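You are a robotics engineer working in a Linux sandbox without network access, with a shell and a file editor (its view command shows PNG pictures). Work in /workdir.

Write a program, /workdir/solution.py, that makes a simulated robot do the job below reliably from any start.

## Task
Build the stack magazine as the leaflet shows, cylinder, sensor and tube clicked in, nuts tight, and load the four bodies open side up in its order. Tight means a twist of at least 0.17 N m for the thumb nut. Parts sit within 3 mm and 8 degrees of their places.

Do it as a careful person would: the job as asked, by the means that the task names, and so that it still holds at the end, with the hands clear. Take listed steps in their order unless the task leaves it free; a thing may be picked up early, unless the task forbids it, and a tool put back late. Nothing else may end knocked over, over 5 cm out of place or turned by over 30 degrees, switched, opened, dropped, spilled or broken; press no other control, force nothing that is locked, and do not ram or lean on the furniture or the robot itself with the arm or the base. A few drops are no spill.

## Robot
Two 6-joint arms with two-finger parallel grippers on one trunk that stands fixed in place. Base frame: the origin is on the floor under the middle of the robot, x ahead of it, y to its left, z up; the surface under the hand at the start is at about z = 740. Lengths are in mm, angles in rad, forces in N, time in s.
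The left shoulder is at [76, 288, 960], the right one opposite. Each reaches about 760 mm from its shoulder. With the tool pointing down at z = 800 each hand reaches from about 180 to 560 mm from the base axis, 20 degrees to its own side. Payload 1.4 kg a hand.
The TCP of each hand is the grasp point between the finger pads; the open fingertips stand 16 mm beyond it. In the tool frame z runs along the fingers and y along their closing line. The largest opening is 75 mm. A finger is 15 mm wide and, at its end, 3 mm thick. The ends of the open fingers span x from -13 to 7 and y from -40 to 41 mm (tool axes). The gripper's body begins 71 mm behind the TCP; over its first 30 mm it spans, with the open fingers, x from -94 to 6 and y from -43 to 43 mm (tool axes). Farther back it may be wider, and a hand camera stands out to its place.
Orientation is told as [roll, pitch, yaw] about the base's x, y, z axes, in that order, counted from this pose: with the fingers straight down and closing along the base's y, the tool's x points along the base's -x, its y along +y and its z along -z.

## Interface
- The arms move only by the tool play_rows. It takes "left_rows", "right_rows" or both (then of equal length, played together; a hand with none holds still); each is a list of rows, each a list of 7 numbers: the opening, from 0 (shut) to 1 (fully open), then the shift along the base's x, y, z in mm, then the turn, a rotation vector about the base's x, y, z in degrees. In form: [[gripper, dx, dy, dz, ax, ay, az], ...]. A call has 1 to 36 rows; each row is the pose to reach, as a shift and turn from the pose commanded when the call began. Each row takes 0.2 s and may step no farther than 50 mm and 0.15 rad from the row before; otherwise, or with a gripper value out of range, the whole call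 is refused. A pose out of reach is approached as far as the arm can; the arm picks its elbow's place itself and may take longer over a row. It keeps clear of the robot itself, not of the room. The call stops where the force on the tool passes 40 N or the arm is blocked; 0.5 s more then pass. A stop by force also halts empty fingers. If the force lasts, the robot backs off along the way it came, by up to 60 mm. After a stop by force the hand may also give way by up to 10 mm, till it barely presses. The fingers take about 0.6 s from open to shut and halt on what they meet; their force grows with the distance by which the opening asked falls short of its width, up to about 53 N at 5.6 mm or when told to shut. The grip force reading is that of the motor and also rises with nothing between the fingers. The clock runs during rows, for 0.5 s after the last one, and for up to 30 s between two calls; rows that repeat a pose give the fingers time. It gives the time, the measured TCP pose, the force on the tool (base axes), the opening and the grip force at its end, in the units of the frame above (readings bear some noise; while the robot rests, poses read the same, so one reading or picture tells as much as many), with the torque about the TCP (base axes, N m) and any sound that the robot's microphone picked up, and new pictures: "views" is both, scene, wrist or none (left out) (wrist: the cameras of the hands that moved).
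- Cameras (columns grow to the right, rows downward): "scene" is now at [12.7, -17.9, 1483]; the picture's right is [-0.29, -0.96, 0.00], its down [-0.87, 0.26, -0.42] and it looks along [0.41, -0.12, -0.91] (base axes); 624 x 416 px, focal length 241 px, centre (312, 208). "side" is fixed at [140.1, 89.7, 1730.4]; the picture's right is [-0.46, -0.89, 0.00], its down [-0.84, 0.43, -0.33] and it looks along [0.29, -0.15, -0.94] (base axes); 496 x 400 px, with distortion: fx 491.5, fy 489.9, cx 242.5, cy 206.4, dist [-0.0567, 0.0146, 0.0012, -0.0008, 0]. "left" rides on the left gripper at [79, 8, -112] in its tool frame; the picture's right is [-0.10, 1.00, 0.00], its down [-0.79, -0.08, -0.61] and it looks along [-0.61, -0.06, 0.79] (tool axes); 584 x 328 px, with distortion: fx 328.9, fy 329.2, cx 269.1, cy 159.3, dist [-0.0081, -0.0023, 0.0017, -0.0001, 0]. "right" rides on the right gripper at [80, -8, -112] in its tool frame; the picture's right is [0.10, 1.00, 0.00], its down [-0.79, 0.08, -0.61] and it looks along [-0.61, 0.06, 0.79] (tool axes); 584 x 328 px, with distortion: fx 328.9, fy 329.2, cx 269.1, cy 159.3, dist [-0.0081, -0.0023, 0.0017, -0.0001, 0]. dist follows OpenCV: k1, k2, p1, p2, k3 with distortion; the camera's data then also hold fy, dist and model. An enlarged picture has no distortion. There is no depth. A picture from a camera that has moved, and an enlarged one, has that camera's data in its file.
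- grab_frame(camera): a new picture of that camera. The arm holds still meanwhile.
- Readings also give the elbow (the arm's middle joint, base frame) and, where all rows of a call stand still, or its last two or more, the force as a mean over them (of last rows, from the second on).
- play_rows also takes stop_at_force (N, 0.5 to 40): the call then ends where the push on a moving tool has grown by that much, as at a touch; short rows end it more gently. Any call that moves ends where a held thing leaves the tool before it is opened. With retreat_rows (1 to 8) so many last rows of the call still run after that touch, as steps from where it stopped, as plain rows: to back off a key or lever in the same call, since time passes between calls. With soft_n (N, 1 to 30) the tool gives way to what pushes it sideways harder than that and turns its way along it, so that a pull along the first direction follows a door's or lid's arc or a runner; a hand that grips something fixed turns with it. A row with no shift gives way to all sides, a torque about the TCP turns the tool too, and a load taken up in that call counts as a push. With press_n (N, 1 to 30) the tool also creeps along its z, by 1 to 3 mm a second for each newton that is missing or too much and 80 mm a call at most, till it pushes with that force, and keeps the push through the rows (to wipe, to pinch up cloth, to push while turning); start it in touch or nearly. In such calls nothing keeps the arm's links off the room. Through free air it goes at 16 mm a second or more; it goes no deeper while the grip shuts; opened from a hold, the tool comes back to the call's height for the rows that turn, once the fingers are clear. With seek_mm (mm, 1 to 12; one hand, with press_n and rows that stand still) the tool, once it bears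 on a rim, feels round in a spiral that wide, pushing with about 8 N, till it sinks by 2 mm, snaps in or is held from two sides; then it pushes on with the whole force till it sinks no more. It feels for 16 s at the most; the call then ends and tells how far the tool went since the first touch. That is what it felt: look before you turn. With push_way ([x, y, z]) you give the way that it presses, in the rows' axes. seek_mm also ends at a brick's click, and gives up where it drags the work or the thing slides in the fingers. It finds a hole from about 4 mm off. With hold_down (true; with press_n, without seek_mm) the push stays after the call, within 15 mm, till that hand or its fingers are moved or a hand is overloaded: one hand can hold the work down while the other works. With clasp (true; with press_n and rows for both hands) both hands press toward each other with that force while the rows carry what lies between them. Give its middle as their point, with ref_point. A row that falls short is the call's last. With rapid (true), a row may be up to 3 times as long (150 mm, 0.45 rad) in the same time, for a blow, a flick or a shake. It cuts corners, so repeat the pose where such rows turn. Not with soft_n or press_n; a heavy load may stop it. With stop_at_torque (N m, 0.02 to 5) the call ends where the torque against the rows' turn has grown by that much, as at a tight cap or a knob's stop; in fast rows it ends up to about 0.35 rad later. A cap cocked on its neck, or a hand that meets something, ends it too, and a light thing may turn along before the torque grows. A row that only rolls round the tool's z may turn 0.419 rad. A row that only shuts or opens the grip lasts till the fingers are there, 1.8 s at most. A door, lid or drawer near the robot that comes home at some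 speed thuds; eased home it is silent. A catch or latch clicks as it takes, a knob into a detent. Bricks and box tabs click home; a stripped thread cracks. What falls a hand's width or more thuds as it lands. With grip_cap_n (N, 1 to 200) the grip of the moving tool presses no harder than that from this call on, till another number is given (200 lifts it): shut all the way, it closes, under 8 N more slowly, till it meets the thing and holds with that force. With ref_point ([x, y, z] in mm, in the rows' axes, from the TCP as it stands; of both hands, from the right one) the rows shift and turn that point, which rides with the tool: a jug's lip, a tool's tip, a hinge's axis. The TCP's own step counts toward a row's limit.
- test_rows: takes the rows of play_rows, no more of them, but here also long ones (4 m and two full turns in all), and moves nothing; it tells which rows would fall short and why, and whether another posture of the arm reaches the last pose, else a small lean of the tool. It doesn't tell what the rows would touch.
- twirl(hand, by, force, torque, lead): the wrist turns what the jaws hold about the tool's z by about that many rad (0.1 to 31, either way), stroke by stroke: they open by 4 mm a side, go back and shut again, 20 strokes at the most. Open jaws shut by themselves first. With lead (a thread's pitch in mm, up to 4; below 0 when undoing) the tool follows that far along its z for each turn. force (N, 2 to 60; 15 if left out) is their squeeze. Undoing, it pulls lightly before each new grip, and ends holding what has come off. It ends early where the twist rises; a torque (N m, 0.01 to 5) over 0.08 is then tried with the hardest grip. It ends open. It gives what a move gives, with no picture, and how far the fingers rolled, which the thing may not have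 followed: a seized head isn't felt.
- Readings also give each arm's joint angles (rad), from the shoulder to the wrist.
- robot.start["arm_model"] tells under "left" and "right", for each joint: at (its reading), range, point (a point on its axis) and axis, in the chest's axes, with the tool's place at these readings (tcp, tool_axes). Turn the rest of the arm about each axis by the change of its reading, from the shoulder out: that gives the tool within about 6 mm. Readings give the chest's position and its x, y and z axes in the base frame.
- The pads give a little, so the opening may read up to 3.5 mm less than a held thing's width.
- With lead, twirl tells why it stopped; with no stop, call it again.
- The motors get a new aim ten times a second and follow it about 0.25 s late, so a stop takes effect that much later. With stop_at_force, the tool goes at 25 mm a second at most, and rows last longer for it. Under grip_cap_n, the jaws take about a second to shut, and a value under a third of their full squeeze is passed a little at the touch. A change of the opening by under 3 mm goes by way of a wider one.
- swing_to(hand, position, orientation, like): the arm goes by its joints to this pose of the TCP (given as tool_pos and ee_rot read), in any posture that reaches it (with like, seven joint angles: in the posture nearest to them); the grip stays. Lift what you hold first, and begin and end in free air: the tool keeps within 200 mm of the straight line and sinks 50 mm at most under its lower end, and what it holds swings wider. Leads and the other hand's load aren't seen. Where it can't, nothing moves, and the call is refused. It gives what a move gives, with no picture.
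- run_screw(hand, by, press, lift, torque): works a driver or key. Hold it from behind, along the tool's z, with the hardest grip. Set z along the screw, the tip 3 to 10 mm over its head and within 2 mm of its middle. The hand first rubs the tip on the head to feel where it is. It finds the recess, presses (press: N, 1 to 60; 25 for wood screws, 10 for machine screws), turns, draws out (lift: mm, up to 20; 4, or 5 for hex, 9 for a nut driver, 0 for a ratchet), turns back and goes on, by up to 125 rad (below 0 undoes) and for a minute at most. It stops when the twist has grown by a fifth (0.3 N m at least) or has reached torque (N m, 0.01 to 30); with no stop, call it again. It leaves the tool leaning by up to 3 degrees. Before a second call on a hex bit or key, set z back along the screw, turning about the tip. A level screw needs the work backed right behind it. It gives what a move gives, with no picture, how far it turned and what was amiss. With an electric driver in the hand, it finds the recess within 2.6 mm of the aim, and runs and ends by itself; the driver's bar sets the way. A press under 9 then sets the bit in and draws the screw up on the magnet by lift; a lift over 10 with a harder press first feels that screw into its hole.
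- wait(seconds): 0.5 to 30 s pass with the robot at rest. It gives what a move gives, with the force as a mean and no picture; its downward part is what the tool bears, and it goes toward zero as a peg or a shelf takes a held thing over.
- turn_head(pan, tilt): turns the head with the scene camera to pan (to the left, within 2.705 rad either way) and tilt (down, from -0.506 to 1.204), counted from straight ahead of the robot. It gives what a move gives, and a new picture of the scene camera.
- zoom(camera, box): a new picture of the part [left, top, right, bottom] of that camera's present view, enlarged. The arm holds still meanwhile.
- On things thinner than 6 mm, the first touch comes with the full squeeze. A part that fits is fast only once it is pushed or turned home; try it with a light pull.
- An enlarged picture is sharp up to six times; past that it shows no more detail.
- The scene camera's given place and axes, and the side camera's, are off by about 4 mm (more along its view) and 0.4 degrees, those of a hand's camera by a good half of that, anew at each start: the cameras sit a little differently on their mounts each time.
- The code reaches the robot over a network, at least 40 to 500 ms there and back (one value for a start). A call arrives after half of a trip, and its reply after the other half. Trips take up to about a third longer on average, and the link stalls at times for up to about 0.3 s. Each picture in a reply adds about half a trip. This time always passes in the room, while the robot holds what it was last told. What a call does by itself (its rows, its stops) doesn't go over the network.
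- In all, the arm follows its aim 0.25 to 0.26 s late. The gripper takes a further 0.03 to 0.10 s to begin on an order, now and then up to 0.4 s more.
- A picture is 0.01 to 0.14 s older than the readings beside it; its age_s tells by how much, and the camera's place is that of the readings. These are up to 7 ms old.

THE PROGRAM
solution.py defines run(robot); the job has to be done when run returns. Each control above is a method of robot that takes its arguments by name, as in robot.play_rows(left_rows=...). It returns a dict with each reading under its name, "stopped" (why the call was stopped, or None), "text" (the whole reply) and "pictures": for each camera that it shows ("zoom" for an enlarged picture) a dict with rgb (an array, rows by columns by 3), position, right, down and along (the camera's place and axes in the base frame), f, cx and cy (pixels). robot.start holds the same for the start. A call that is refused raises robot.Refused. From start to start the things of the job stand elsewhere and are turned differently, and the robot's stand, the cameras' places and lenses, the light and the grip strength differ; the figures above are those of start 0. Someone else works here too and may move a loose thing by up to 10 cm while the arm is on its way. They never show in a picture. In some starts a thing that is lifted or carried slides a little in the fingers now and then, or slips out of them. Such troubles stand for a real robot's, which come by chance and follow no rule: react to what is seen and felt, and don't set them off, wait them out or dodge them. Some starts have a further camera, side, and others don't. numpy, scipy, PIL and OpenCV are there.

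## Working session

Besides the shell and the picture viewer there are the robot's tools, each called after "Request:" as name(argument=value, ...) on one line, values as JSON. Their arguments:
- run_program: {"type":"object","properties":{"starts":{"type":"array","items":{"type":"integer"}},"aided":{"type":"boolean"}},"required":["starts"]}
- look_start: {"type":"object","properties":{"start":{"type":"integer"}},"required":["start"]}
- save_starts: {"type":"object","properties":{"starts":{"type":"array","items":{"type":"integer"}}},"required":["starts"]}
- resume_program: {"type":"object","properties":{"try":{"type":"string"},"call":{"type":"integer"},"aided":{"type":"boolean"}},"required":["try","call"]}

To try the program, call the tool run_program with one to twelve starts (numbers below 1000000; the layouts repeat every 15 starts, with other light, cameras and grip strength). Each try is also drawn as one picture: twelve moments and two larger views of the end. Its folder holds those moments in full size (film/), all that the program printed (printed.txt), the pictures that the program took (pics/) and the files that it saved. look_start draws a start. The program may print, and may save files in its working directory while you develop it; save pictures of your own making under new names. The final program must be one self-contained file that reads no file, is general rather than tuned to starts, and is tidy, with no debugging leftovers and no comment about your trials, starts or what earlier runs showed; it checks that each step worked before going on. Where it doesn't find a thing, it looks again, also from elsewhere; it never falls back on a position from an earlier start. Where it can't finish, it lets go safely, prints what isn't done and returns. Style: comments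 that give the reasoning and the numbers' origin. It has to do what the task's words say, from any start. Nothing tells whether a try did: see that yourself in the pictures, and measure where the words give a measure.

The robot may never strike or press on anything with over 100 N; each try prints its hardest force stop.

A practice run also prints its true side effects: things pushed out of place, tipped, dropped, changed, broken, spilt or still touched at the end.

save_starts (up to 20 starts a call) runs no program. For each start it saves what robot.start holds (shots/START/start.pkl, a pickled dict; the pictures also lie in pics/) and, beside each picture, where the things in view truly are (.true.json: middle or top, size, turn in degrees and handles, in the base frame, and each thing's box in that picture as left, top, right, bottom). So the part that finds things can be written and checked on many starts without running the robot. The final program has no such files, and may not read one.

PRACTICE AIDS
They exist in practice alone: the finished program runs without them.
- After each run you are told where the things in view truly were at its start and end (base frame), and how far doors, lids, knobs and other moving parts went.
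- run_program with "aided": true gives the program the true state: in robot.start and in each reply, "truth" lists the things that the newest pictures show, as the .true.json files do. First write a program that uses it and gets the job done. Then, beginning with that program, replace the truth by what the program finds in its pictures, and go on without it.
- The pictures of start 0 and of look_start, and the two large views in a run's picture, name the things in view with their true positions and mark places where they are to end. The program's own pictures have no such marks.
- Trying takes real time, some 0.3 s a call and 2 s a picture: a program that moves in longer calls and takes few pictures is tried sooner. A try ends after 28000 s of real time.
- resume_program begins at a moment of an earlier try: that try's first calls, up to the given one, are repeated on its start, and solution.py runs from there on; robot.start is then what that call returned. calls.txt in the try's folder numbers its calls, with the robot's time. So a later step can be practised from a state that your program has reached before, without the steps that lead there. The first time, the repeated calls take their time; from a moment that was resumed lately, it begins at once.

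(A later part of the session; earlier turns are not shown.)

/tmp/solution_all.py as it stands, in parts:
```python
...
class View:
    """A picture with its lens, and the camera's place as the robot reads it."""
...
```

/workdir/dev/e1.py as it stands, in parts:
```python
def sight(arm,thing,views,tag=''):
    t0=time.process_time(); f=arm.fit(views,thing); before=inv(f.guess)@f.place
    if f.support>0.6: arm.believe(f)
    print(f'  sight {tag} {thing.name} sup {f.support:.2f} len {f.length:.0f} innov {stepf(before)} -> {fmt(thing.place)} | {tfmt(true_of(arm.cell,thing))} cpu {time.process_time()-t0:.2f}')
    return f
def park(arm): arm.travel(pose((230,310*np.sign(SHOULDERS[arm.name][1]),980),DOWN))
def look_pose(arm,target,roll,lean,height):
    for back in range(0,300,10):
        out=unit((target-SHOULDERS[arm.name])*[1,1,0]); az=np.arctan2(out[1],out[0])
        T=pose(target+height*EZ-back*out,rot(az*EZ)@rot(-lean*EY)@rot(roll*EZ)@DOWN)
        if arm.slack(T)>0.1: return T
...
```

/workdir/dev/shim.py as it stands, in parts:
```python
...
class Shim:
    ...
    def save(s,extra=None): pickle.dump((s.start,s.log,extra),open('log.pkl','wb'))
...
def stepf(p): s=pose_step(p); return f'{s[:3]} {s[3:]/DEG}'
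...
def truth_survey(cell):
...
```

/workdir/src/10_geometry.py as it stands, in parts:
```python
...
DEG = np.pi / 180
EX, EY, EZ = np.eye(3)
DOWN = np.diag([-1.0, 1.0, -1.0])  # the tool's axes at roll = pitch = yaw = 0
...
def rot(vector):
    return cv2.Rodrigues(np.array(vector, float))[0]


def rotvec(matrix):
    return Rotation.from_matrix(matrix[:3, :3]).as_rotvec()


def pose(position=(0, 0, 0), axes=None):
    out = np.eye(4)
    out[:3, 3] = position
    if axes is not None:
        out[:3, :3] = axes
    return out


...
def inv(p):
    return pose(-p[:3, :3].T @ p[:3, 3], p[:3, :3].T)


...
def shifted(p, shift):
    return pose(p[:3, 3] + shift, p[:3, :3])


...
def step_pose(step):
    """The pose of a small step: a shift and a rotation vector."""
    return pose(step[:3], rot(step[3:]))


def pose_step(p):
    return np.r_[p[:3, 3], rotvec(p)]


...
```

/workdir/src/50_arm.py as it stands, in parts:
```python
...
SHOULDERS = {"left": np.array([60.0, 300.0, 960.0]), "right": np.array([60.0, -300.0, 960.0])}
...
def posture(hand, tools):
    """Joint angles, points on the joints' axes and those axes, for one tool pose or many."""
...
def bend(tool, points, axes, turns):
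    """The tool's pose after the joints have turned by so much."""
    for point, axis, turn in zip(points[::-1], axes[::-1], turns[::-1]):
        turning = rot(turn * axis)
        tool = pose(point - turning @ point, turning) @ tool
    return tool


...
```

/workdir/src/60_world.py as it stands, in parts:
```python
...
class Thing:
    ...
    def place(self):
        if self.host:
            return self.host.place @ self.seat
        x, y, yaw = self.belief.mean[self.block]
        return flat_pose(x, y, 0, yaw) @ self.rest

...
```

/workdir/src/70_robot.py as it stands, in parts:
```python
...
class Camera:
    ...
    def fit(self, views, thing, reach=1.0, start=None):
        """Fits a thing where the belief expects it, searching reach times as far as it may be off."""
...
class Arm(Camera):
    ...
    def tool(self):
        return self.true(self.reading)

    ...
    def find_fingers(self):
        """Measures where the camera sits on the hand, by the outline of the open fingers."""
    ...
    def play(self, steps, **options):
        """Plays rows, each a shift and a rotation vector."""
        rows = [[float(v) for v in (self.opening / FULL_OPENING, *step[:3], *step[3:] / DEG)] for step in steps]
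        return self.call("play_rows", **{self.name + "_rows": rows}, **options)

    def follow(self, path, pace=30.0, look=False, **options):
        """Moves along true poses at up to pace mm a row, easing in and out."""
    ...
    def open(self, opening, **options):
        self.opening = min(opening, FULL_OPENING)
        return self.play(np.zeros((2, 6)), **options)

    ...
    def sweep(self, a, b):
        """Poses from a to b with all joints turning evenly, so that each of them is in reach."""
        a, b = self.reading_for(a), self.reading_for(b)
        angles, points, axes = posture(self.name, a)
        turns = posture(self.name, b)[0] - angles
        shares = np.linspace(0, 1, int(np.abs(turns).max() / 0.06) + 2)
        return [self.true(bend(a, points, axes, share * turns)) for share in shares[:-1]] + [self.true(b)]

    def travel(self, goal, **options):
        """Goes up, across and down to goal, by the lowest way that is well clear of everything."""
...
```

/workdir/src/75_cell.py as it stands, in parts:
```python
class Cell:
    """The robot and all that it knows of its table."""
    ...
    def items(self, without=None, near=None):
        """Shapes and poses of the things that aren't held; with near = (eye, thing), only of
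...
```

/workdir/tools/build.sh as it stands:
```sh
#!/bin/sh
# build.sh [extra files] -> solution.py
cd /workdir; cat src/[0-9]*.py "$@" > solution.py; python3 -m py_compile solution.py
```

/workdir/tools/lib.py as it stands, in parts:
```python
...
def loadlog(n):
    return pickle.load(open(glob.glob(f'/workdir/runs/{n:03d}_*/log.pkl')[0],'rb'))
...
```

Request:
run_program(starts=[14], aided=true)

```text
start 14: the program ran to its end; ended at 51 s after 25 calls; force stops 0; side effects: none; picture: runs/010_start14/film.png
truly, at the start (base frame, mm): magazine base middle [468.0, 61.0, 771.0], turned 96.0 degrees; pusher block middle [364.0, 253.0, 751.0], turned -7.0 degrees; tube bridge middle [312.0, 88.0, 747.0], turned -26.0 degrees; wide-bore cylinder body middle [462.0, -210.0, 752.0], turned 32.0 degrees; wide-bore cylinder body middle [306.0, -192.0, 752.0], turned -154.0 degrees; wide-bore cylinder body middle [384.0, -217.0, 752.0], turned 58.0 degrees; wide-bore cylinder body middle [333.0, -364.0, 752.0], turned 59.0 degrees; feed cylinder middle [476.0, 217.0, 756.0], turned 1.0 degrees; light sensor middle [335.0, -75.0, 761.0], turned -115.0 degrees; thumb nut middle [302.0, -22.0, 746.0], turned -25.0 degrees; thumb nut middle [298.0, -280.0, 746.0], turned -85.0 degrees; stack tube middle [506.0, -120.0, 782.0], turned 54.0 degrees
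truly, at the end (base frame, mm): magazine base middle [468.0, 61.0, 771.0], turned 96.0 degrees; pusher block middle [364.0, 253.0, 751.0], turned -7.0 degrees; tube bridge middle [312.0, 88.0, 747.0], turned -26.0 degrees; wide-bore cylinder body middle [462.0, -210.0, 752.0], turned 32.0 degrees; wide-bore cylinder body middle [306.0, -192.0, 752.0], turned -154.0 degrees; wide-bore cylinder body middle [384.0, -217.0, 752.0], turned 58.0 degrees; wide-bore cylinder body middle [333.0, -364.0, 752.0], turned 59.0 degrees; feed cylinder middle [476.0, 217.0, 756.0], turned 1.0 degrees; light sensor middle [335.0, -75.0, 761.0], turned -115.0 degrees; thumb nut middle [302.0, -22.0, 746.0], turned -25.0 degrees; thumb nut middle [298.0, -280.0, 746.0], turned -85.0 degrees; stack tube middle [506.0, -120.0, 782.0], turned 54.0 degrees
.3, 0) read [-1.18 -0.19 -0.82] [ 0.11  0.17 -0.07] seen [-0.82  0.25 -0.95] [0.14 0.19 0.02] [2.2, -1.1, 0.7]
  sight  base sup 0.78 len 590 innov [-0.46  0.75  0.07] [ 0.01  0.05 -0.12] -> [468.14  61.24 740.  ] yaw 95.5 tilt 0.0 | [468.0, 61.0] z[740.0, 803.0] yaw 96.0 tilt 0 cpu 0.21
STEP (0, -1, 0) read [-0.02 -1.06  0.7 ] [-0.09 -0.1   0.  ] seen [ 0.57 -0.75  0.7 ] [-0.05 -0.12  0.07] [-0.6, 0.2, -1.3]
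  sight  base sup 0.81 len 613 innov [-0.32  0.36  0.03] [-0.    0.   -0.08] -> [468.13  61.23 740.  ] yaw 95.5 tilt 0.0 | [468.0, 61.0] z[740.0, 803.0] yaw 96.0 tilt 0 cpu 0.21
STEP (0, 0, 0.3) read [ 0.01 -0.01  0.02] [-0.01 -0.01  0.  ] seen [0.03 0.16 0.01] [-0.03 -0.02 -0.  ] [-0.9, 0.8, -0.9]
  sight  base sup 0.85 len 645 innov [ 0.08 -0.17  0.01] [-0.01 -0.03 -0.01] -> [468.13  61.23 740.  ] yaw 95.5 tilt 0.0 | [468.0, 61.0] z[740.0, 803.0] yaw 96.0 tilt 0 cpu 0.21
STEP (0, 0, -0.5) read [ 0.09  0.63 -0.37] [0.02 0.04 0.07] seen [-0.24  0.43 -0.37] [-0.    0.03  0.02] [2.8, -0.3, 0.4]
  sight  base sup 0.83 len 629 innov [-0.21  0.16 -0.04] [-0.   -0.02 -0.04] -> [468.13  61.23 740.  ] yaw 95.5 tilt 0.0 | [468.0, 61.0] z[740.0, 803.0] yaw 96.0 tilt 0 cpu 0.21
STEP (0, 0, -1) read [-0.14 -0.47 -0.19] [-0.   -0.   -0.05] seen [ 0.08 -0.21 -0.14] [ 0.   -0.   -0.02] [1.6, -0.5, -0.3]
  sight  base sup 0.80 len 612 innov [ 0.33  0.34 -0.77] [ 0.04 -0.11 -0.  ] -> [468.03  61.29 740.  ] yaw 95.5 tilt 0.0 | [468.0, 61.0] z[740.0, 803.0] yaw 96.0 tilt 0 cpu 0.21
STEP (0, 0, -10) read [-0.08  0.37 -9.9 ] [-0.02 -0.07  0.  ] seen [ 0.2   0.08 -9.11] [-0.1  -0.12 -0.03] [-6.2, 4.4, 0.4]
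  sight  base sup 0.83 len 639 innov [-0.51 -0.61  0.73] [-0.05  0.06 -0.05] -> [467.98  61.31 740.  ] yaw 95.5 tilt 0.0 | [468.0, 61.0] z[740.0, 803.0] yaw 96.0 tilt 0 cpu 0.21
STEP (0, 0, 10) read [ 0.1  -0.15  7.5 ] [0.02 0.06 0.02] seen [-0.62  0.23  6.57] [0.14 0.14 0.07] [3.2, -0.4, -0.1]
  sight  base sup 0.86 len 640 innov [ 0.82 -0.21 -0.42] [ 0.02 -0.1   0.07] -> [468.05  61.39 740.  ] yaw 95.7 tilt 0.0 | [468.0, 61.0] z[740.0, 803.0] yaw 96.0 tilt 0 cpu 0.20
STEP (3, 3, 0) read [2.9  2.18 2.47] [-0.1  -0.23  0.2 ] seen [2.76 1.44 3.11] [-0.2  -0.24  0.09] [-3.7, 1.6, -0.3]
  sight  base sup 0.87 len 643 innov [ 0.42 -0.03 -0.21] [ 0.02 -0.05  0.05] -> [468.03  61.38 740.  ] yaw 95.8 tilt 0.0 | [468.0, 61.0] z[740.0, 803.0] yaw 96.0 tilt 0 cpu 0.20
STEP (0, 0, 0) read [ 0.  -0.  -0.1] [-0. -0. -0.] seen [ 0.06 -0.18 -0.01] [-0.01 -0.   -0.01] [-3.2, 1.4, -0.2]
```

```bash
cd /workdir; cut -c1-200 runs/010_start14/printed.txt | head -42
```

```text
fingers True [1.45 2.86 0.31] [-0.1   0.03 -0.06] [  79.83    7.63 -111.68]
fingers True [-0.37 -1.44 -5.55] [-0.01  0.02 -0.03] [  79.15   -7.4  -112.02]
[1 t=3.4] park left tool [230.5 310.6 979.3] F [1.0, -0.8, 1.2] M [0.09, 0.01, -0.03] w 75.1 gf 0.0 stop None {"left joints allow a turn about the tool's z of": [2.094, -2.269]}
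[2 t=5.4] park right tool [ 230.7 -309.5  979.9] F [1.2, 1.1, 0.9] M [-0.02, -0.06, 0.01] w 74.9 gf 0.1 stop None {"right joints allow a turn about the tool's z of": [2.269, -2.094]}
['base', 'pusher', 'bridge', 'purple body', 'yellow body', 'teal body', 'purple body', 'cylinder', 'sensor', 'nut', 'nut', 'tube']
[5 t=10.8] look left tool [467.59  60.76 890.68] F [-0.2, -0.1, 0.0] M [-0.01, -0.03, -0.01] w 75.1 gf 0.0 stop None {"left joints allow a turn about the tool's z of": [2.094, -2.094]}
  sight  base sup 0.89 len 408 innov [-4.4   6.52 -0.57] [ 2.18  1.46 -0.12] -> [468.4   61.01 740.  ] yaw 95.5 tilt 0.0 | [468.0, 61.0] z[740.0, 803.0] yaw 96.0 tilt 0 cpu 0.39
[6 t=15.1] look left tool [469.3   60.15 870.79] F [-2.9, 0.8, 0.1] M [0.01, -0.02, 0.01] w 75.1 gf 0.0 stop None {"left joints allow a turn about the tool's z of": [3.316, -0.873]}
  sight  base sup 0.94 len 706 innov [ 2.23 -1.14 -0.68] [-0.    0.18  0.04] -> [468.05  61.31 740.  ] yaw 94.6 tilt 0.0 | [468.0, 61.0] z[740.0, 803.0] yaw 96.0 tilt 0 cpu 0.34
[7 t=21.8] look left tool [467.3   60.11 868.6 ] F [-0.5, 1.0, -0.2] M [-0.03, -0.03, 0.03] w 75.1 gf 0.1 stop None {"left joints allow a turn about the tool's z of": [0.873, -3.316]}
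  sight  base sup 0.95 len 414 innov [-1.39 -0.06  0.49] [-0.07 -0.   -0.03] -> [467.86  61.35 740.  ] yaw 95.1 tilt 0.0 | [468.0, 61.0] z[740.0, 803.0] yaw 96.0 tilt 0 cpu 0.25
[8 t=25.9] look left tool [469.35  62.   841.3 ] F [-4.0, 1.6, -0.6] M [0.03, -0.05, -0.01] w 75.1 gf 0.0 stop None {"left joints allow a turn about the tool's z of": [2.094, -2.094]}
  sight  base sup 0.86 len 631 innov [ 0.59 -1.39  0.85] [0.11 0.08 0.07] -> [468.11  61.32 740.  ] yaw 95.4 tilt 0.0 | [468.0, 61.0] z[740.0, 803.0] yaw 96.0 tilt 0 cpu 0.35
[-1.   -0.95  0.56 -0.41 -2.6   0.52] [-0.75 -2.29 -3.9 ]
  sight  base sup 0.84 len 618 innov [-0.01  0.    0.04] [0.06 0.01 0.01] -> [468.14  61.31 740.  ] yaw 95.5 tilt 0.0 | [468.0, 61.0] z[740.0, 803.0] yaw 96.0 tilt 0 cpu 0.21
STEP (0, 0, 0) read [ 0.01 -0.1   0.01] [-0.   -0.01 -0.  ] seen [ 0.01 -0.05 -0.02] [-0.   -0.03  0.  ] [-4.9, 2.1, 0.1]
  sight  base sup 0.85 len 622 innov [0.07 0.01 0.01] [0.03 0.01 0.01] -> [468.13  61.29 740.  ] yaw 95.4 tilt 0.0 | [468.0, 61.0] z[740.0, 803.0] yaw 96.0 tilt 0 cpu 0.21
STEP (0.3, 0, 0) read [0.  0.1 0. ] [-0. -0.  0.] seen [0.02 0.04 0.  ] [-0.   -0.01  0.01] [-3.8, 1.2, 0.2]
  sight  base sup 0.84 len 618 innov [ 0.13 -0.14  0.05] [ 0.02 -0.    0.03] -> [468.13  61.26 740.  ] yaw 95.4 tilt 0.0 | [468.0, 61.0] z[740.0, 803.0] yaw 96.0 tilt 0 cpu 0.21
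STEP (0.3, 0, 0) read [ 0.53  0.16 -0.31] [0.   0.01 0.05] seen [ 0.39  0.06 -0.35] [-0.    0.    0.02] [-3.9, 1.2, -0.4]
  sight  base sup 0.86 len 627 innov [ 0.07 -0.05  0.03] [0.01 0.01 0.01] -> [468.13  61.25 740.  ] yaw 95.4 tilt 0.0 | [468.0, 61.0] z[740.0, 803.0] yaw 96.0 tilt 0 cpu 0.21
STEP (-0.3, 0, 0) read [ 0.01 -0.    0.01] [-0.   -0.01  0.  ] seen [ 0.04 -0.01 -0.01] [ 0.   -0.    0.01] [-3.8, 2.0, 0.7]
  sight  base sup 0.81 len 624 innov [-0.36  0.13  0.34] [-0.02  0.06 -0.04] -> [468.15  61.24 740.  ] yaw 95.5 tilt 0.0 | [468.0, 61.0] z[740.0, 803.0] yaw 96.0 tilt 0 cpu 0.22
STEP (-1, 0, 0) read [-2.36  0.72 -1.86] [ 0.19  0.3  -0.02] seen [-2.13  1.1  -2.2 ] [0.24 0.33 0.03] [4.3, -2.0, -0.3]
  sight  base sup 0.87 len 654 innov [ 0.2  -0.31 -0.05] [ 0.01 -0.02  0.05] -> [468.14  61.22 740.  ] yaw 95.5 tilt 0.0 | [468.0, 61.0] z[740.0, 803.0] yaw 96.0 tilt 0 cpu 0.22
STEP (0, 0.3, 0) read [ 1.58 -0.23  1.63] [-0.11 -0.18  0.06] seen [ 1.21 -0.5   1.81] [-0.16 -0.21 -0.02] [-2.7, 1.8, 0.0]
  sight  base sup 0.85 len 641 innov [ 0.1  -0.19  0.02] [ 0.01 -0.    0.03] -> [468.14  61.21 740.  ] yaw 95.5 tilt 0.0 | [468.0, 61.0] z[740.0, 803.0] yaw 96.0 tilt 0 cpu 0.20
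STEP (0, 0.3, 0) read [0.16 0.35 0.11] [-0.01 -0.01  0.05] seen [0.1  0.3  0.08] [0.   0.   0.05] [1.1, -0.5, 0.7]
  sight  base sup 0.80 len 613 innov [-0.39  0.26  0.15] [-0.    0.03 -0.07] -> [468.14  61.22 740.  ] yaw 95.6 tilt 0.0 | [468.0, 61.0] z[740.0, 803.0] yaw 96.0 tilt 0 cpu 0.22
STEP (0, -0.3, 0) read [-1.18 -0.19 -0.82] [ 0.11  0.17 -0.07] seen [-0.82  0.25 -0.95] [0.14 0.19 0.02] [2.2, -1.1, 0.7]
  sight  base sup 0.78 len 590 innov [-0.46  0.75  0.07] [ 0.01  0.05 -0.12] -> [468.14  61.24 740.  ] yaw 95.5 tilt 0.0 | [468.0, 61.0] z[740.0, 803.0] yaw 96.0 tilt 0 cpu 0.21
STEP (0, -1, 0) read [-0.02 -1.06  0.7 ] [-0.09 -0.1   0.  ] seen [ 0.57 -0.75  0.7 ] [-0.05 -0.12  0.07] [-0.6, 0.2, -1.3]
  sight  base sup 0.81 len 613 innov [-0.32  0.36  0.03] [-0.    0.   -0.08] -> [468.13  61.23 740.  ] yaw 95.5 tilt 0.0 | [468.0, 61.0] z[740.0, 803.0] yaw 96.0 tilt 0 cpu 0.21
STEP (0, 0, 0.3) read [ 0.01 -0.01  0.02] [-0.01 -0.01  0.  ] seen [0.03 0.16 0.01] [-0.03 -0.02 -0.  ] [-0.9, 0.8, -0.9]
  sight  base sup 0.85 len 645 innov [ 0.08 -0.17  0.01] [-0.01 -0.03 -0.01] -> [468.13  61.23 740.  ] yaw 95.5 tilt 0.0 | [468.0, 61.0] z[740.0, 803.0] yaw 96.0 tilt 0 cpu 0.21
STEP (0, 0, -0.5) read [ 0.09  0.63 -0.37] [0.02 0.04 0.07] seen [-0.24  0.43 -0.37] [-0.    0.03  0.02] [2.8, -0.3, 0.4]
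  sight  base sup 0.83 len 629 innov [-0.21  0.16 -0.04] [-0.   -0.02 -0.04] -> [468.13  61.23 740.  ] yaw 95.5 tilt 0.0 | [468.0, 61.0] z[740.0, 803.0] yaw 96.0 tilt 0 cpu 0.21
STEP (0, 0, -1) read [-0.14 -0.47 -0.19] [-0.   -0.   -0.05] seen [ 0.08 -0.21 -0.14] [ 0.   -0.   -0.02] [1.6, -0.5, -0.3]
  sight  base sup 0.80 len 612 innov [ 0.33  0.34 -0.77] [ 0.04 -0.11 -0.  ] -> [468.03  61.29 740.  ] yaw 95.5 tilt 0.0 | [468.0, 61.0] z[740.0, 803.0] yaw 96.0 tilt 0 cpu 0.21
STEP (0, 0, -10) read [-0.08  0.37 -9.9 ] [-0.02 -0.07  0.  ] seen [ 0.2   0.08 -9.11] [-0.1  -0.12 -0.03] [-6.2, 4.4, 0.4]
  sight  base sup 0.83 len 639 innov [-0.51 -0.61  0.73] [-0.05  0.06 -0.05] -> [467.98  61.31 740.  ] yaw 95.5 tilt 0.0 | [468.0, 61.0] z[740.0, 803.0] yaw 96.0 tilt 0 cpu 0.21
STEP (0, 0, 10) read [ 0.1  -0.15  7.5 ] [0.02 0.06 0.02] seen [-0.62  0.23  6.57] [0.14 0.14 0.07] [3.2, -0.4, -0.1]
```

```bash
cd /workdir; export OMP_NUM_THREADS=1; cat > /tmp/j.py <<'E'
exec(open('/workdir/tools/lib.py').read())
s,log,_=loadlog(10); h='left'
m=s['arm_model'][h]; T=pose(s['chest position'],np.transpose(s['chest axes']))@pose(m['tcp'],np.transpose(m['tool_axes'])); 
mount=step_pose(pose_step(inv(T)@View(s['pictures'][h]).pose)); cmd=View(s['pictures'][h]).pose@inv(mount)
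qc0=qr0=None
np.set_printoptions(precision=3)
for n,k,r in log:
    if h+'_rows' in k:
        row=np.array(k[h+'_rows'][-1]); prev=cmd; cmd=pose(cmd[:3,3]+row[1:4],rot(row[4:]*DEG)@cmd[:3,:3])
        if h in r.get('pictures',{}):
            rd=View(r['pictures'][h]).pose@inv(mount); qc=posture(h,cmd)[0]/DEG; qr=posture(h,rd)[0]/DEG
            if qc0 is not None: print(row[1:4].round(1),'dcmd',qc-qc0,'dread',qr-qr0,'err',qr-qc)
            qc0,qr0=qc,qr
E
python3 /tmp/j.py
```

```text
[  0.3  -0.7 -19.3] dcmd [  5.841   1.422   3.296   1.833  -3.125 -64.283] dread [  5.758   1.727   2.548   2.293  -2.997 -64.329] err [-0.088  0.066 -0.328  0.183  0.271  0.022]
[-1.9  3.1 -5.1] dcmd [-10.181  -0.218   0.67   -0.367   2.413 126.638] dread [-10.168  -0.116   0.834  -0.455   2.01  126.481] err [-0.076  0.168 -0.164  0.095 -0.132 -0.135]
[  0.9   0.3 -26.8] dcmd [  5.273  15.288 -21.994  12.316  -1.101 -62.919] dread [  5.329  15.255 -22.176  12.359  -0.828 -62.845] err [-0.02   0.135 -0.346  0.137  0.141 -0.062]
[0. 0. 0.] dcmd [0. 0. 0. 0. 0. 0.] dread [-0.011  0.012 -0.026  0.007  0.003 -0.009] err [-0.03   0.148 -0.372  0.145  0.144 -0.071]
[0.3 0.  0. ] dcmd [ 0.017  0.095 -0.179  0.085 -0.001  0.017] dread [ 0.011 -0.019  0.034 -0.017 -0.002  0.007] err [-0.036  0.034 -0.158  0.043  0.143 -0.08 ]
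[0.3 0.  0. ] dcmd [ 0.017  0.095 -0.18   0.085 -0.001  0.017] dread [ 0.049  0.158 -0.226  0.077 -0.001  0.002] err [-0.004  0.097 -0.205  0.035  0.143 -0.094]
[-0.3  0.   0. ] dcmd [-0.017 -0.095  0.18  -0.085  0.001 -0.017] dread [ 0.001 -0.005  0.008 -0.008  0.001 -0.002] err [ 0.014  0.187 -0.377  0.112  0.143 -0.08 ]
[-1.  0.  0.] dcmd [-0.056 -0.315  0.593 -0.281  0.005 -0.056] dread [-0.068 -0.272  0.969 -0.343  0.024 -0.048] err [ 0.002  0.229 -0.001  0.049  0.162 -0.071]
[0.  0.3 0. ] dcmd [ 0.03  -0.052  0.098 -0.045 -0.003  0.03 ] dread [ 0.073  0.163 -0.699  0.324 -0.011  0.011] err [ 0.045  0.444 -0.798  0.418  0.153 -0.091]
[0.  0.3 0. ] dcmd [ 0.03  -0.052  0.098 -0.045 -0.003  0.03 ] dread [ 0.047 -0.031  0.032 -0.01  -0.001 -0.   ] err [ 0.062  0.465 -0.863  0.453  0.155 -0.121]
[ 0.  -0.3  0. ] dcmd [-0.03   0.052 -0.098  0.045  0.003 -0.03 ] dread [-0.092  0.     0.204 -0.003  0.01  -0.022] err [-0.001  0.413 -0.561  0.405  0.162 -0.113]
[ 0. -1.  0.] dcmd [-0.1    0.174 -0.328  0.15   0.009 -0.1  ] dread [-0.097 -0.039 -0.099  0.005 -0.018 -0.101] err [ 0.002  0.201 -0.333  0.261  0.135 -0.114]
[0.  0.  0.3] dcmd [ 0.    -0.008 -0.053  0.061  0.     0.   ] dread [ 0.001 -0.009  0.013 -0.013 -0.003 -0.001] err [ 0.003  0.2   -0.267  0.186  0.132 -0.115]
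[ 0.   0.  -0.5] dcmd [ 0.     0.014  0.088 -0.102  0.     0.   ] dread [ 0.072 -0.004  0.097 -0.046  0.001  0.002] err [ 0.075  0.182 -0.258  0.241  0.133 -0.112]
[ 0.  0. -1.] dcmd [ 0.     0.029  0.174 -0.202  0.     0.   ] dread [-0.057  0.04  -0.031 -0.013  0.    -0.008] err [ 0.018  0.192 -0.463  0.431  0.133 -0.12 ]
[  0.   0. -10.] dcmd [ 0.     0.348  1.626 -1.974  0.     0.   ] dread [ 0.027  0.147  1.974 -2.186  0.015  0.025] err [ 0.045 -0.008 -0.114  0.218  0.149 -0.095]
[ 0.  0. 10.] dcmd [ 0.    -0.348 -1.626  1.974  0.     0.   ] dread [-0.003 -0.113 -1.492  1.669 -0.016 -0.02 ] err [ 0.042  0.226  0.019 -0.087  0.133 -0.115]
[3. 3. 0.] dcmd [ 0.467  0.425 -0.802  0.396 -0.04   0.466] dread [ 0.382  0.074 -0.728  0.416  0.012  0.184] err [-0.043 -0.124  0.093 -0.066  0.185 -0.397]
[0. 0. 0.] dcmd [0. 0. 0. 0. 0. 0.] dread [ 0.     0.001  0.02  -0.023 -0.     0.   ] err [-0.043 -0.123  0.114 -0.09   0.185 -0.397]
```

```bash
cd /workdir; sed -n '1,/^def main/p' dev/e1.py | head -n -1 > dev/common.py; cat >> dev/common.py <<'E'
def run(robot):
    robot=Shim(robot)
    try: main(robot)
    except Exception: print(traceback.format_exc())
    robot.save()
def begin(robot):
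    cell=Cell(robot)
    for arm in cell.arms: print('fingers',arm.find_fingers(),stepf(inv(arm.given_mount)@arm.mount))
    for arm in cell.arms: arm.follow(arm.sweep(arm.tool,pose((230,310*np.sign(SHOULDERS[arm.name][1]),980),DOWN)))
    truth_survey(cell); return cell
E
cat > dev/e2.py <<'E'
def main(robot):
    cell=begin(robot); base=cell.things[0]; arm=cell.arms[0]; rng=np.random.default_rng(0)
    arm.travel(look_pose(arm,base.place[:3,3]+(-40,60,0),0.4,0,100),look=True); sight(arm,base,[arm.view])
    cmd=arm.reading.copy(); home=cmd.copy()
    def go(poses,**k):
        nonlocal cmd
        arm.play([np.r_[p[:3,3]-cmd[:3,3],rotvec(p@inv(cmd))] for p in poses],**k); cmd=poses[-1]
    def off(T,dz,j):
        T=shifted(T,dz*EZ); a,p,x=posture('left',T); return bend(T,p,x,np.array(j)*DEG)
    J=np.array([.4,0,0,0,.7,.7]); Z=np.zeros(6); D=np.array([.4,.4,-.8,.5,.7,.7])
    S={'A':[(10,Z),(10,Z),(5,Z),(2,Z),(0,Z)],
       'B':[(10,J),(10,J),(5,J/2),(2,J/5),(0,Z)],
       'C':[(10,J),(10,J)]+[(10*k,J*k) for k in (.7,.5,.35,.25,.15,.1,.05,0)],
       'D':[(0,D*k) for k in (1,-1,.8,-.7,.6,-.5,.4,-.3,.2,-.1,0)],
       'E':[(5,J),(5,J),(0,Z)]}
    for name,seq in S.items():
        E1=[];E2=[];E3=[]
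        for k in range(6):
            T=shifted(home,rng.uniform(-1.5,1.5,3)*[1,1,0])
            go([off(T,*q) for q in seq],views='wrist' if k>2 else 'none'); e1=arm.reading[:3,3]-cmd[:3,3]
            if k>2:
                f=arm.fit([arm.view],base); E3.append((base.place@inv(f.place)@inv(arm.mount))[:3,3]-arm.tool[:3,3])
            go([shifted(T,-z*EZ) for z in (1,2,3.5,5,6)]); e2=arm.reading[:3,3]-cmd[:3,3]
            E1.append(e1);E2.append(e2-e1)
        print(name,'err mean',np.mean(E1,0),'std',np.std(E1,0),'| descent mean',np.mean(E2,0),'std',np.std(E2,0),'| seen-read',np.mean(E3,0),np.std(E3,0))
        print(np.array(E1).T)
    park(arm)
E
tools/build.sh dev/shim.py dev/common.py dev/e2.py
```

```text
(no output)
```

Request:
run_program(starts=[14,2], aided=true)

```text
start 14: the program ran to its end; ended at 128 s after 66 calls; force stops 0; side effects: none; picture: runs/011_start14/film.png
truly, at the start (base frame, mm): magazine base middle [468.0, 61.0, 771.0], turned 96.0 degrees; pusher block middle [364.0, 253.0, 751.0], turned -7.0 degrees; tube bridge middle [312.0, 88.0, 747.0], turned -26.0 degrees; wide-bore cylinder body middle [462.0, -210.0, 752.0], turned 32.0 degrees; wide-bore cylinder body middle [306.0, -192.0, 752.0], turned -154.0 degrees; wide-bore cylinder body middle [384.0, -217.0, 752.0], turned 58.0 degrees; wide-bore cylinder body middle [333.0, -364.0, 752.0], turned 59.0 degrees; feed cylinder middle [476.0, 217.0, 756.0], turned 1.0 degrees; light sensor middle [335.0, -75.0, 761.0], turned -115.0 degrees; thumb nut middle [302.0, -22.0, 746.0], turned -25.0 degrees; thumb nut middle [298.0, -280.0, 746.0], turned -85.0 degrees; stack tube middle [506.0, -120.0, 782.0], turned 54.0 degrees
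truly, at the end (base frame, mm): magazine base middle [468.0, 61.0, 771.0], turned 96.0 degrees; pusher block middle [364.0, 253.0, 751.0], turned -7.0 degrees; tube bridge middle [312.0, 88.0, 747.0], turned -26.0 degrees; wide-bore cylinder body middle [462.0, -210.0, 752.0], turned 32.0 degrees; wide-bore cylinder body middle [306.0, -192.0, 752.0], turned -154.0 degrees; wide-bore cylinder body middle [384.0, -217.0, 752.0], turned 58.0 degrees; wide-bore cylinder body middle [333.0, -364.0, 752.0], turned 59.0 degrees; feed cylinder middle [476.0, 217.0, 756.0], turned 1.0 degrees; light sensor middle [335.0, -75.0, 761.0], turned -115.0 degrees; thumb nut middle [302.0, -22.0, 746.0], turned -25.0 degrees; thumb nut middle [298.0, -280.0, 746.0], turned -85.0 degrees; stack tube middle [506.0, -120.0, 782.0], turned 54.0 degrees
fingers True [1.45 2.86 0.31] [-0.1   0.03 -0.06]
fingers True [-0.37 -1.44 -5.55] [-0.01  0.02 -0.03]
['base', 'pusher', 'bridge', 'purple body', 'yellow body', 'teal body', 'purple body', 'cylinder', 'sensor', 'nut', 'nut', 'tube']
  sight  base sup 0.93 len 1138 innov [-2.92  3.43  0.18] [1.89 1.81 0.41] -> [468.28  61.1  740.  ] yaw 95.7 tilt 0.0 | [468.0, 61.0] z[740.0, 803.0] yaw 96.0 tilt 0 cpu 0.63
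A err mean [-0.03 -1.59 -0.44] std [0.46 0.4  0.42] | descent mean [-0.46  0.19 -0.57] std [0.72 0.4  0.55] | seen-read [-0.25 -0.51  0.04] [0.23 0.35 0.02]
[[ 0.56 -0.17  0.56 -0.54  0.01 -0.57]
 [-1.52 -1.35 -1.1  -2.3  -1.37 -1.92]
 [ 0.45 -0.75 -0.35 -0.47 -0.7  -0.78]]
B err mean [-0.26 -1.88 -0.66] std [0.35 0.41 0.77] | descent mean [-0.06  0.13  0.12] std [0.68 0.49 0.93] | seen-read [-0.13 -0.44 -0.06] [0.06 0.09 0.08]
[[-0.12 -0.7  -0.77 -0.02 -0.18  0.21]
 [-2.18 -1.72 -1.76 -1.77 -2.57 -1.26]
 [ 0.15 -0.45 -2.05 -1.03 -0.75  0.2 ]]
C err mean [-0.78 -1.94 -0.78] std [0.26 0.28 0.58] | descent mean [ 0.38 -0.19  0.16] std [0.33 0.22 0.51] | seen-read [-0.15 -0.31 -0.06] [0.1  0.09 0.16]
[[-0.98 -1.2  -0.71 -0.59 -0.83 -0.38]
 [-2.38 -2.02 -1.52 -1.88 -2.14 -1.71]
 [-1.15 -1.45 -1.25 -0.23 -0.76  0.18]]
D err mean [-0.2  -2.06 -1.78] std [0.4  0.44 0.44] | descent mean [-0.07  0.01  1.47] std [0.54 0.44 0.44] | seen-read [-0.7  -0.99 -0.32] [0.07 0.18 0.14]
[[ 0.07 -0.21 -0.54 -0.67  0.53 -0.35]
 [-2.46 -1.6  -2.2  -1.47 -2.68 -1.96]
 [-1.75 -1.35 -2.55 -2.06 -1.22 -1.74]]
E err mean [-0.34 -1.65 -1.08] std [0.56 0.53 0.58] | descent mean [ 0.22 -0.15  0.38] std [0.68 0.52 0.49] | seen-read [-0.2  -0.11 -0.13] [0.05 0.11 0.18]
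[[-0.95 -1.    0.03 -0.08 -0.62  0.57]
 [-1.77 -1.67 -0.59 -1.56 -2.02 -2.26]
 [-0.55 -1.95 -0.35 -1.3  -1.59 -0.74]]

start 2: the program ran to its end; ended at 133 s after 66 calls; force stops 0; side effects: none; picture: runs/011_start2/film.png
truly, at the start (base frame, mm): magazine base middle [476.0, -64.0, 771.0], turned 94.0 degrees; pusher block middle [301.0, 61.0, 751.0], turned 3.0 degrees; tube bridge middle [449.0, 173.0, 747.0], turned 168.0 degrees; wide-bore cylinder body middle [451.0, -368.0, 752.0], turned -108.0 degrees; wide-bore cylinder body middle [377.0, -374.0, 752.0], turned -164.0 degrees; wide-bore cylinder body middle [305.0, -147.0, 752.0], turned 4.0 degrees; wide-bore cylinder body middle [344.0, -60.0, 752.0], turned 126.0 degrees; feed cylinder middle [405.0, 299.0, 756.0], turned 6.0 degrees; light sensor middle [535.0, 162.0, 761.0], turned 40.0 degrees; thumb nut middle [347.0, 121.0, 746.0], turned 13.0 degrees; thumb nut middle [471.0, -308.0, 746.0], turned -86.0 degrees; stack tube middle [540.0, -262.0, 782.0], turned 141.0 degrees; magazine leaflet middle [751.0, 43.0, 873.0], turned -72.0 degrees
truly, at the end (base frame, mm): magazine base middle [476.0, -64.0, 771.0], turned 94.0 degrees; pusher block middle [301.0, 61.0, 751.0], turned 3.0 degrees; tube bridge middle [449.0, 173.0, 747.0], turned 168.0 degrees; wide-bore cylinder body middle [451.0, -368.0, 752.0], turned -108.0 degrees; wide-bore cylinder body middle [377.0, -374.0, 752.0], turned -164.0 degrees; wide-bore cylinder body middle [305.0, -147.0, 752.0], turned 4.0 degrees; wide-bore cylinder body middle [344.0, -60.0, 752.0], turned 126.0 degrees; feed cylinder middle [405.0, 299.0, 756.0], turned 6.0 degrees; light sensor middle [535.0,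 162.0, 761.0], turned 40.0 degrees; thumb nut middle [347.0, 121.0, 746.0], turned 13.0 degrees; thumb nut middle [471.0, -308.0, 746.0], turned -86.0 degrees; stack tube middle [540.0, -262.0, 782.0], turned 141.0 degrees
fingers False [0. 0. 0.] [0. 0. 0.]
fingers True [-1.88 -3.66  0.16] [ 0.09 -0.06  0.01]
['base', 'pusher', 'bridge', 'purple body', 'yellow body', 'teal body', 'purple body', 'cylinder', 'sensor', 'nut', 'nut', 'tube']
  sight  base sup 0.85 len 918 innov [ 5.1   4.24 -1.69] [ 1.65 -1.22 -1.  ] -> [476.55 -64.31 740.  ] yaw 93.1 tilt 0.0 | [476.0, -64.0] z[740.0, 803.0] yaw 94.0 tilt 0 cpu 0.56
A err mean [ 2.14 -1.26 -0.05] std [0.35 0.55 0.81] | descent mean [-0.35  0.51 -0.31] std [0.64 0.46 1.11] | seen-read [-0.22  0.01 -0.24] [0.57 0.49 0.15]
[[ 1.86  2.22  1.55  2.67  2.34  2.22]
 [-1.36 -0.99 -1.04 -2.17 -0.4  -1.61]
 [-0.42  0.78 -0.32  0.53 -1.52  0.67]]
B err mean [ 2.66 -0.99  0.21] std [0.43 0.43 0.31] | descent mean [-0.72  0.42 -0.81] std [0.66 0.32 0.73] | seen-read [0.28 0.22 0.05] [0.23 0.24 0.25]
[[ 3.07  3.2   2.33  2.13  2.24  2.97]
 [-0.52 -0.96 -1.4  -0.97 -0.44 -1.65]
 [ 0.48 -0.32  0.38  0.38 -0.12  0.45]]
C err mean [ 2.15 -0.96 -0.41] std [0.17 0.31 0.45] | descent mean [ 0.09  0.19 -0.35] std [0.37 0.57 0.71] | seen-read [ 0.27  0.4  -0.3 ] [0.15 0.19 0.12]
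[[ 1.91  2.2   1.99  2.15  2.42  2.26]
 [-0.52 -1.37 -0.57 -1.05 -1.1  -1.15]
 [-0.92 -0.82  0.38 -0.34 -0.11 -0.63]]
D err mean [ 2.1  -0.86 -1.38] std [0.41 0.28 0.69] | descent mean [0.14 0.09 0.83] std [0.48 0.34 1.07] | seen-read [-0.31 -0.25 -0.48] [0.29 0.39 0.16]
[[ 2.26  1.68  2.76  2.    1.54  2.35]
 [-0.9  -0.84 -1.25 -0.46 -0.58 -1.16]
 [-1.62 -1.82  0.08 -1.91 -1.77 -1.24]]
E err mean [ 2.54 -1.12  0.3 ] std [0.25 0.61 0.59] | descent mean [-0.28  0.31 -0.6 ] std [0.38 0.6  0.88] | seen-read [ 0.41  0.83 -0.1 ] [0.08 0.41 0.05]
[[ 2.15  2.8   2.83  2.54  2.67  2.28]
 [-0.42 -1.11 -0.63 -0.82 -1.5  -2.24]
 [-0.12  1.18 -0.42  0.95  0.36 -0.15]]
```

```bash
cd /workdir; cat runs/011*/printed.txt | cut -c1-200
```

```text
fingers True [1.45 2.86 0.31] [-0.1   0.03 -0.06]
fingers True [-0.37 -1.44 -5.55] [-0.01  0.02 -0.03]
['base', 'pusher', 'bridge', 'purple body', 'yellow body', 'teal body', 'purple body', 'cylinder', 'sensor', 'nut', 'nut', 'tube']
  sight  base sup 0.93 len 1138 innov [-2.92  3.43  0.18] [1.89 1.81 0.41] -> [468.28  61.1  740.  ] yaw 95.7 tilt 0.0 | [468.0, 61.0] z[740.0, 803.0] yaw 96.0 tilt 0 cpu 0.63
A err mean [-0.03 -1.59 -0.44] std [0.46 0.4  0.42] | descent mean [-0.46  0.19 -0.57] std [0.72 0.4  0.55] | seen-read [-0.25 -0.51  0.04] [0.23 0.35 0.02]
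[[ 0.56 -0.17  0.56 -0.54  0.01 -0.57]
 [-1.52 -1.35 -1.1  -2.3  -1.37 -1.92]
 [ 0.45 -0.75 -0.35 -0.47 -0.7  -0.78]]
B err mean [-0.26 -1.88 -0.66] std [0.35 0.41 0.77] | descent mean [-0.06  0.13  0.12] std [0.68 0.49 0.93] | seen-read [-0.13 -0.44 -0.06] [0.06 0.09 0.08]
[[-0.12 -0.7  -0.77 -0.02 -0.18  0.21]
 [-2.18 -1.72 -1.76 -1.77 -2.57 -1.26]
 [ 0.15 -0.45 -2.05 -1.03 -0.75  0.2 ]]
C err mean [-0.78 -1.94 -0.78] std [0.26 0.28 0.58] | descent mean [ 0.38 -0.19  0.16] std [0.33 0.22 0.51] | seen-read [-0.15 -0.31 -0.06] [0.1  0.09 0.16]
[[-0.98 -1.2  -0.71 -0.59 -0.83 -0.38]
 [-2.38 -2.02 -1.52 -1.88 -2.14 -1.71]
 [-1.15 -1.45 -1.25 -0.23 -0.76  0.18]]
D err mean [-0.2  -2.06 -1.78] std [0.4  0.44 0.44] | descent mean [-0.07  0.01  1.47] std [0.54 0.44 0.44] | seen-read [-0.7  -0.99 -0.32] [0.07 0.18 0.14]
[[ 0.07 -0.21 -0.54 -0.67  0.53 -0.35]
 [-2.46 -1.6  -2.2  -1.47 -2.68 -1.96]
 [-1.75 -1.35 -2.55 -2.06 -1.22 -1.74]]
E err mean [-0.34 -1.65 -1.08] std [0.56 0.53 0.58] | descent mean [ 0.22 -0.15  0.38] std [0.68 0.52 0.49] | seen-read [-0.2  -0.11 -0.13] [0.05 0.11 0.18]
[[-0.95 -1.    0.03 -0.08 -0.62  0.57]
 [-1.77 -1.67 -0.59 -1.56 -2.02 -2.26]
 [-0.55 -1.95 -0.35 -1.3  -1.59 -0.74]]
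fingers False [0. 0. 0.] [0. 0. 0.]
fingers True [-1.88 -3.66  0.16] [ 0.09 -0.06  0.01]
['base', 'pusher', 'bridge', 'purple body', 'yellow body', 'teal body', 'purple body', 'cylinder', 'sensor', 'nut', 'nut', 'tube']
  sight  base sup 0.85 len 918 innov [ 5.1   4.24 -1.69] [ 1.65 -1.22 -1.  ] -> [476.55 -64.31 740.  ] yaw 93.1 tilt 0.0 | [476.0, -64.0] z[740.0, 803.0] yaw 94.0 tilt 0 cpu 0.56
A err mean [ 2.14 -1.26 -0.05] std [0.35 0.55 0.81] | descent mean [-0.35  0.51 -0.31] std [0.64 0.46 1.11] | seen-read [-0.22  0.01 -0.24] [0.57 0.49 0.15]
[[ 1.86  2.22  1.55  2.67  2.34  2.22]
 [-1.36 -0.99 -1.04 -2.17 -0.4  -1.61]
 [-0.42  0.78 -0.32  0.53 -1.52  0.67]]
B err mean [ 2.66 -0.99  0.21] std [0.43 0.43 0.31] | descent mean [-0.72  0.42 -0.81] std [0.66 0.32 0.73] | seen-read [0.28 0.22 0.05] [0.23 0.24 0.25]
[[ 3.07  3.2   2.33  2.13  2.24  2.97]
 [-0.52 -0.96 -1.4  -0.97 -0.44 -1.65]
 [ 0.48 -0.32  0.38  0.38 -0.12  0.45]]
C err mean [ 2.15 -0.96 -0.41] std [0.17 0.31 0.45] | descent mean [ 0.09  0.19 -0.35] std [0.37 0.57 0.71] | seen-read [ 0.27  0.4  -0.3 ] [0.15 0.19 0.12]
[[ 1.91  2.2   1.99  2.15  2.42  2.26]
 [-0.52 -1.37 -0.57 -1.05 -1.1  -1.15]
 [-0.92 -0.82  0.38 -0.34 -0.11 -0.63]]
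D err mean [ 2.1  -0.86 -1.38] std [0.41 0.28 0.69] | descent mean [0.14 0.09 0.83] std [0.48 0.34 1.07] | seen-read [-0.31 -0.25 -0.48] [0.29 0.39 0.16]
[[ 2.26  1.68  2.76  2.    1.54  2.35]
 [-0.9  -0.84 -1.25 -0.46 -0.58 -1.16]
 [-1.62 -1.82  0.08 -1.91 -1.77 -1.24]]
E err mean [ 2.54 -1.12  0.3 ] std [0.25 0.61 0.59] | descent mean [-0.28  0.31 -0.6 ] std [0.38 0.6  0.88] | seen-read [ 0.41  0.83 -0.1 ] [0.08 0.41 0.05]
[[ 2.15  2.8   2.83  2.54  2.67  2.28]
 [-0.42 -1.11 -0.63 -0.82 -1.5  -2.24]
 [-0.12  1.18 -0.42  0.95  0.36 -0.15]]
```

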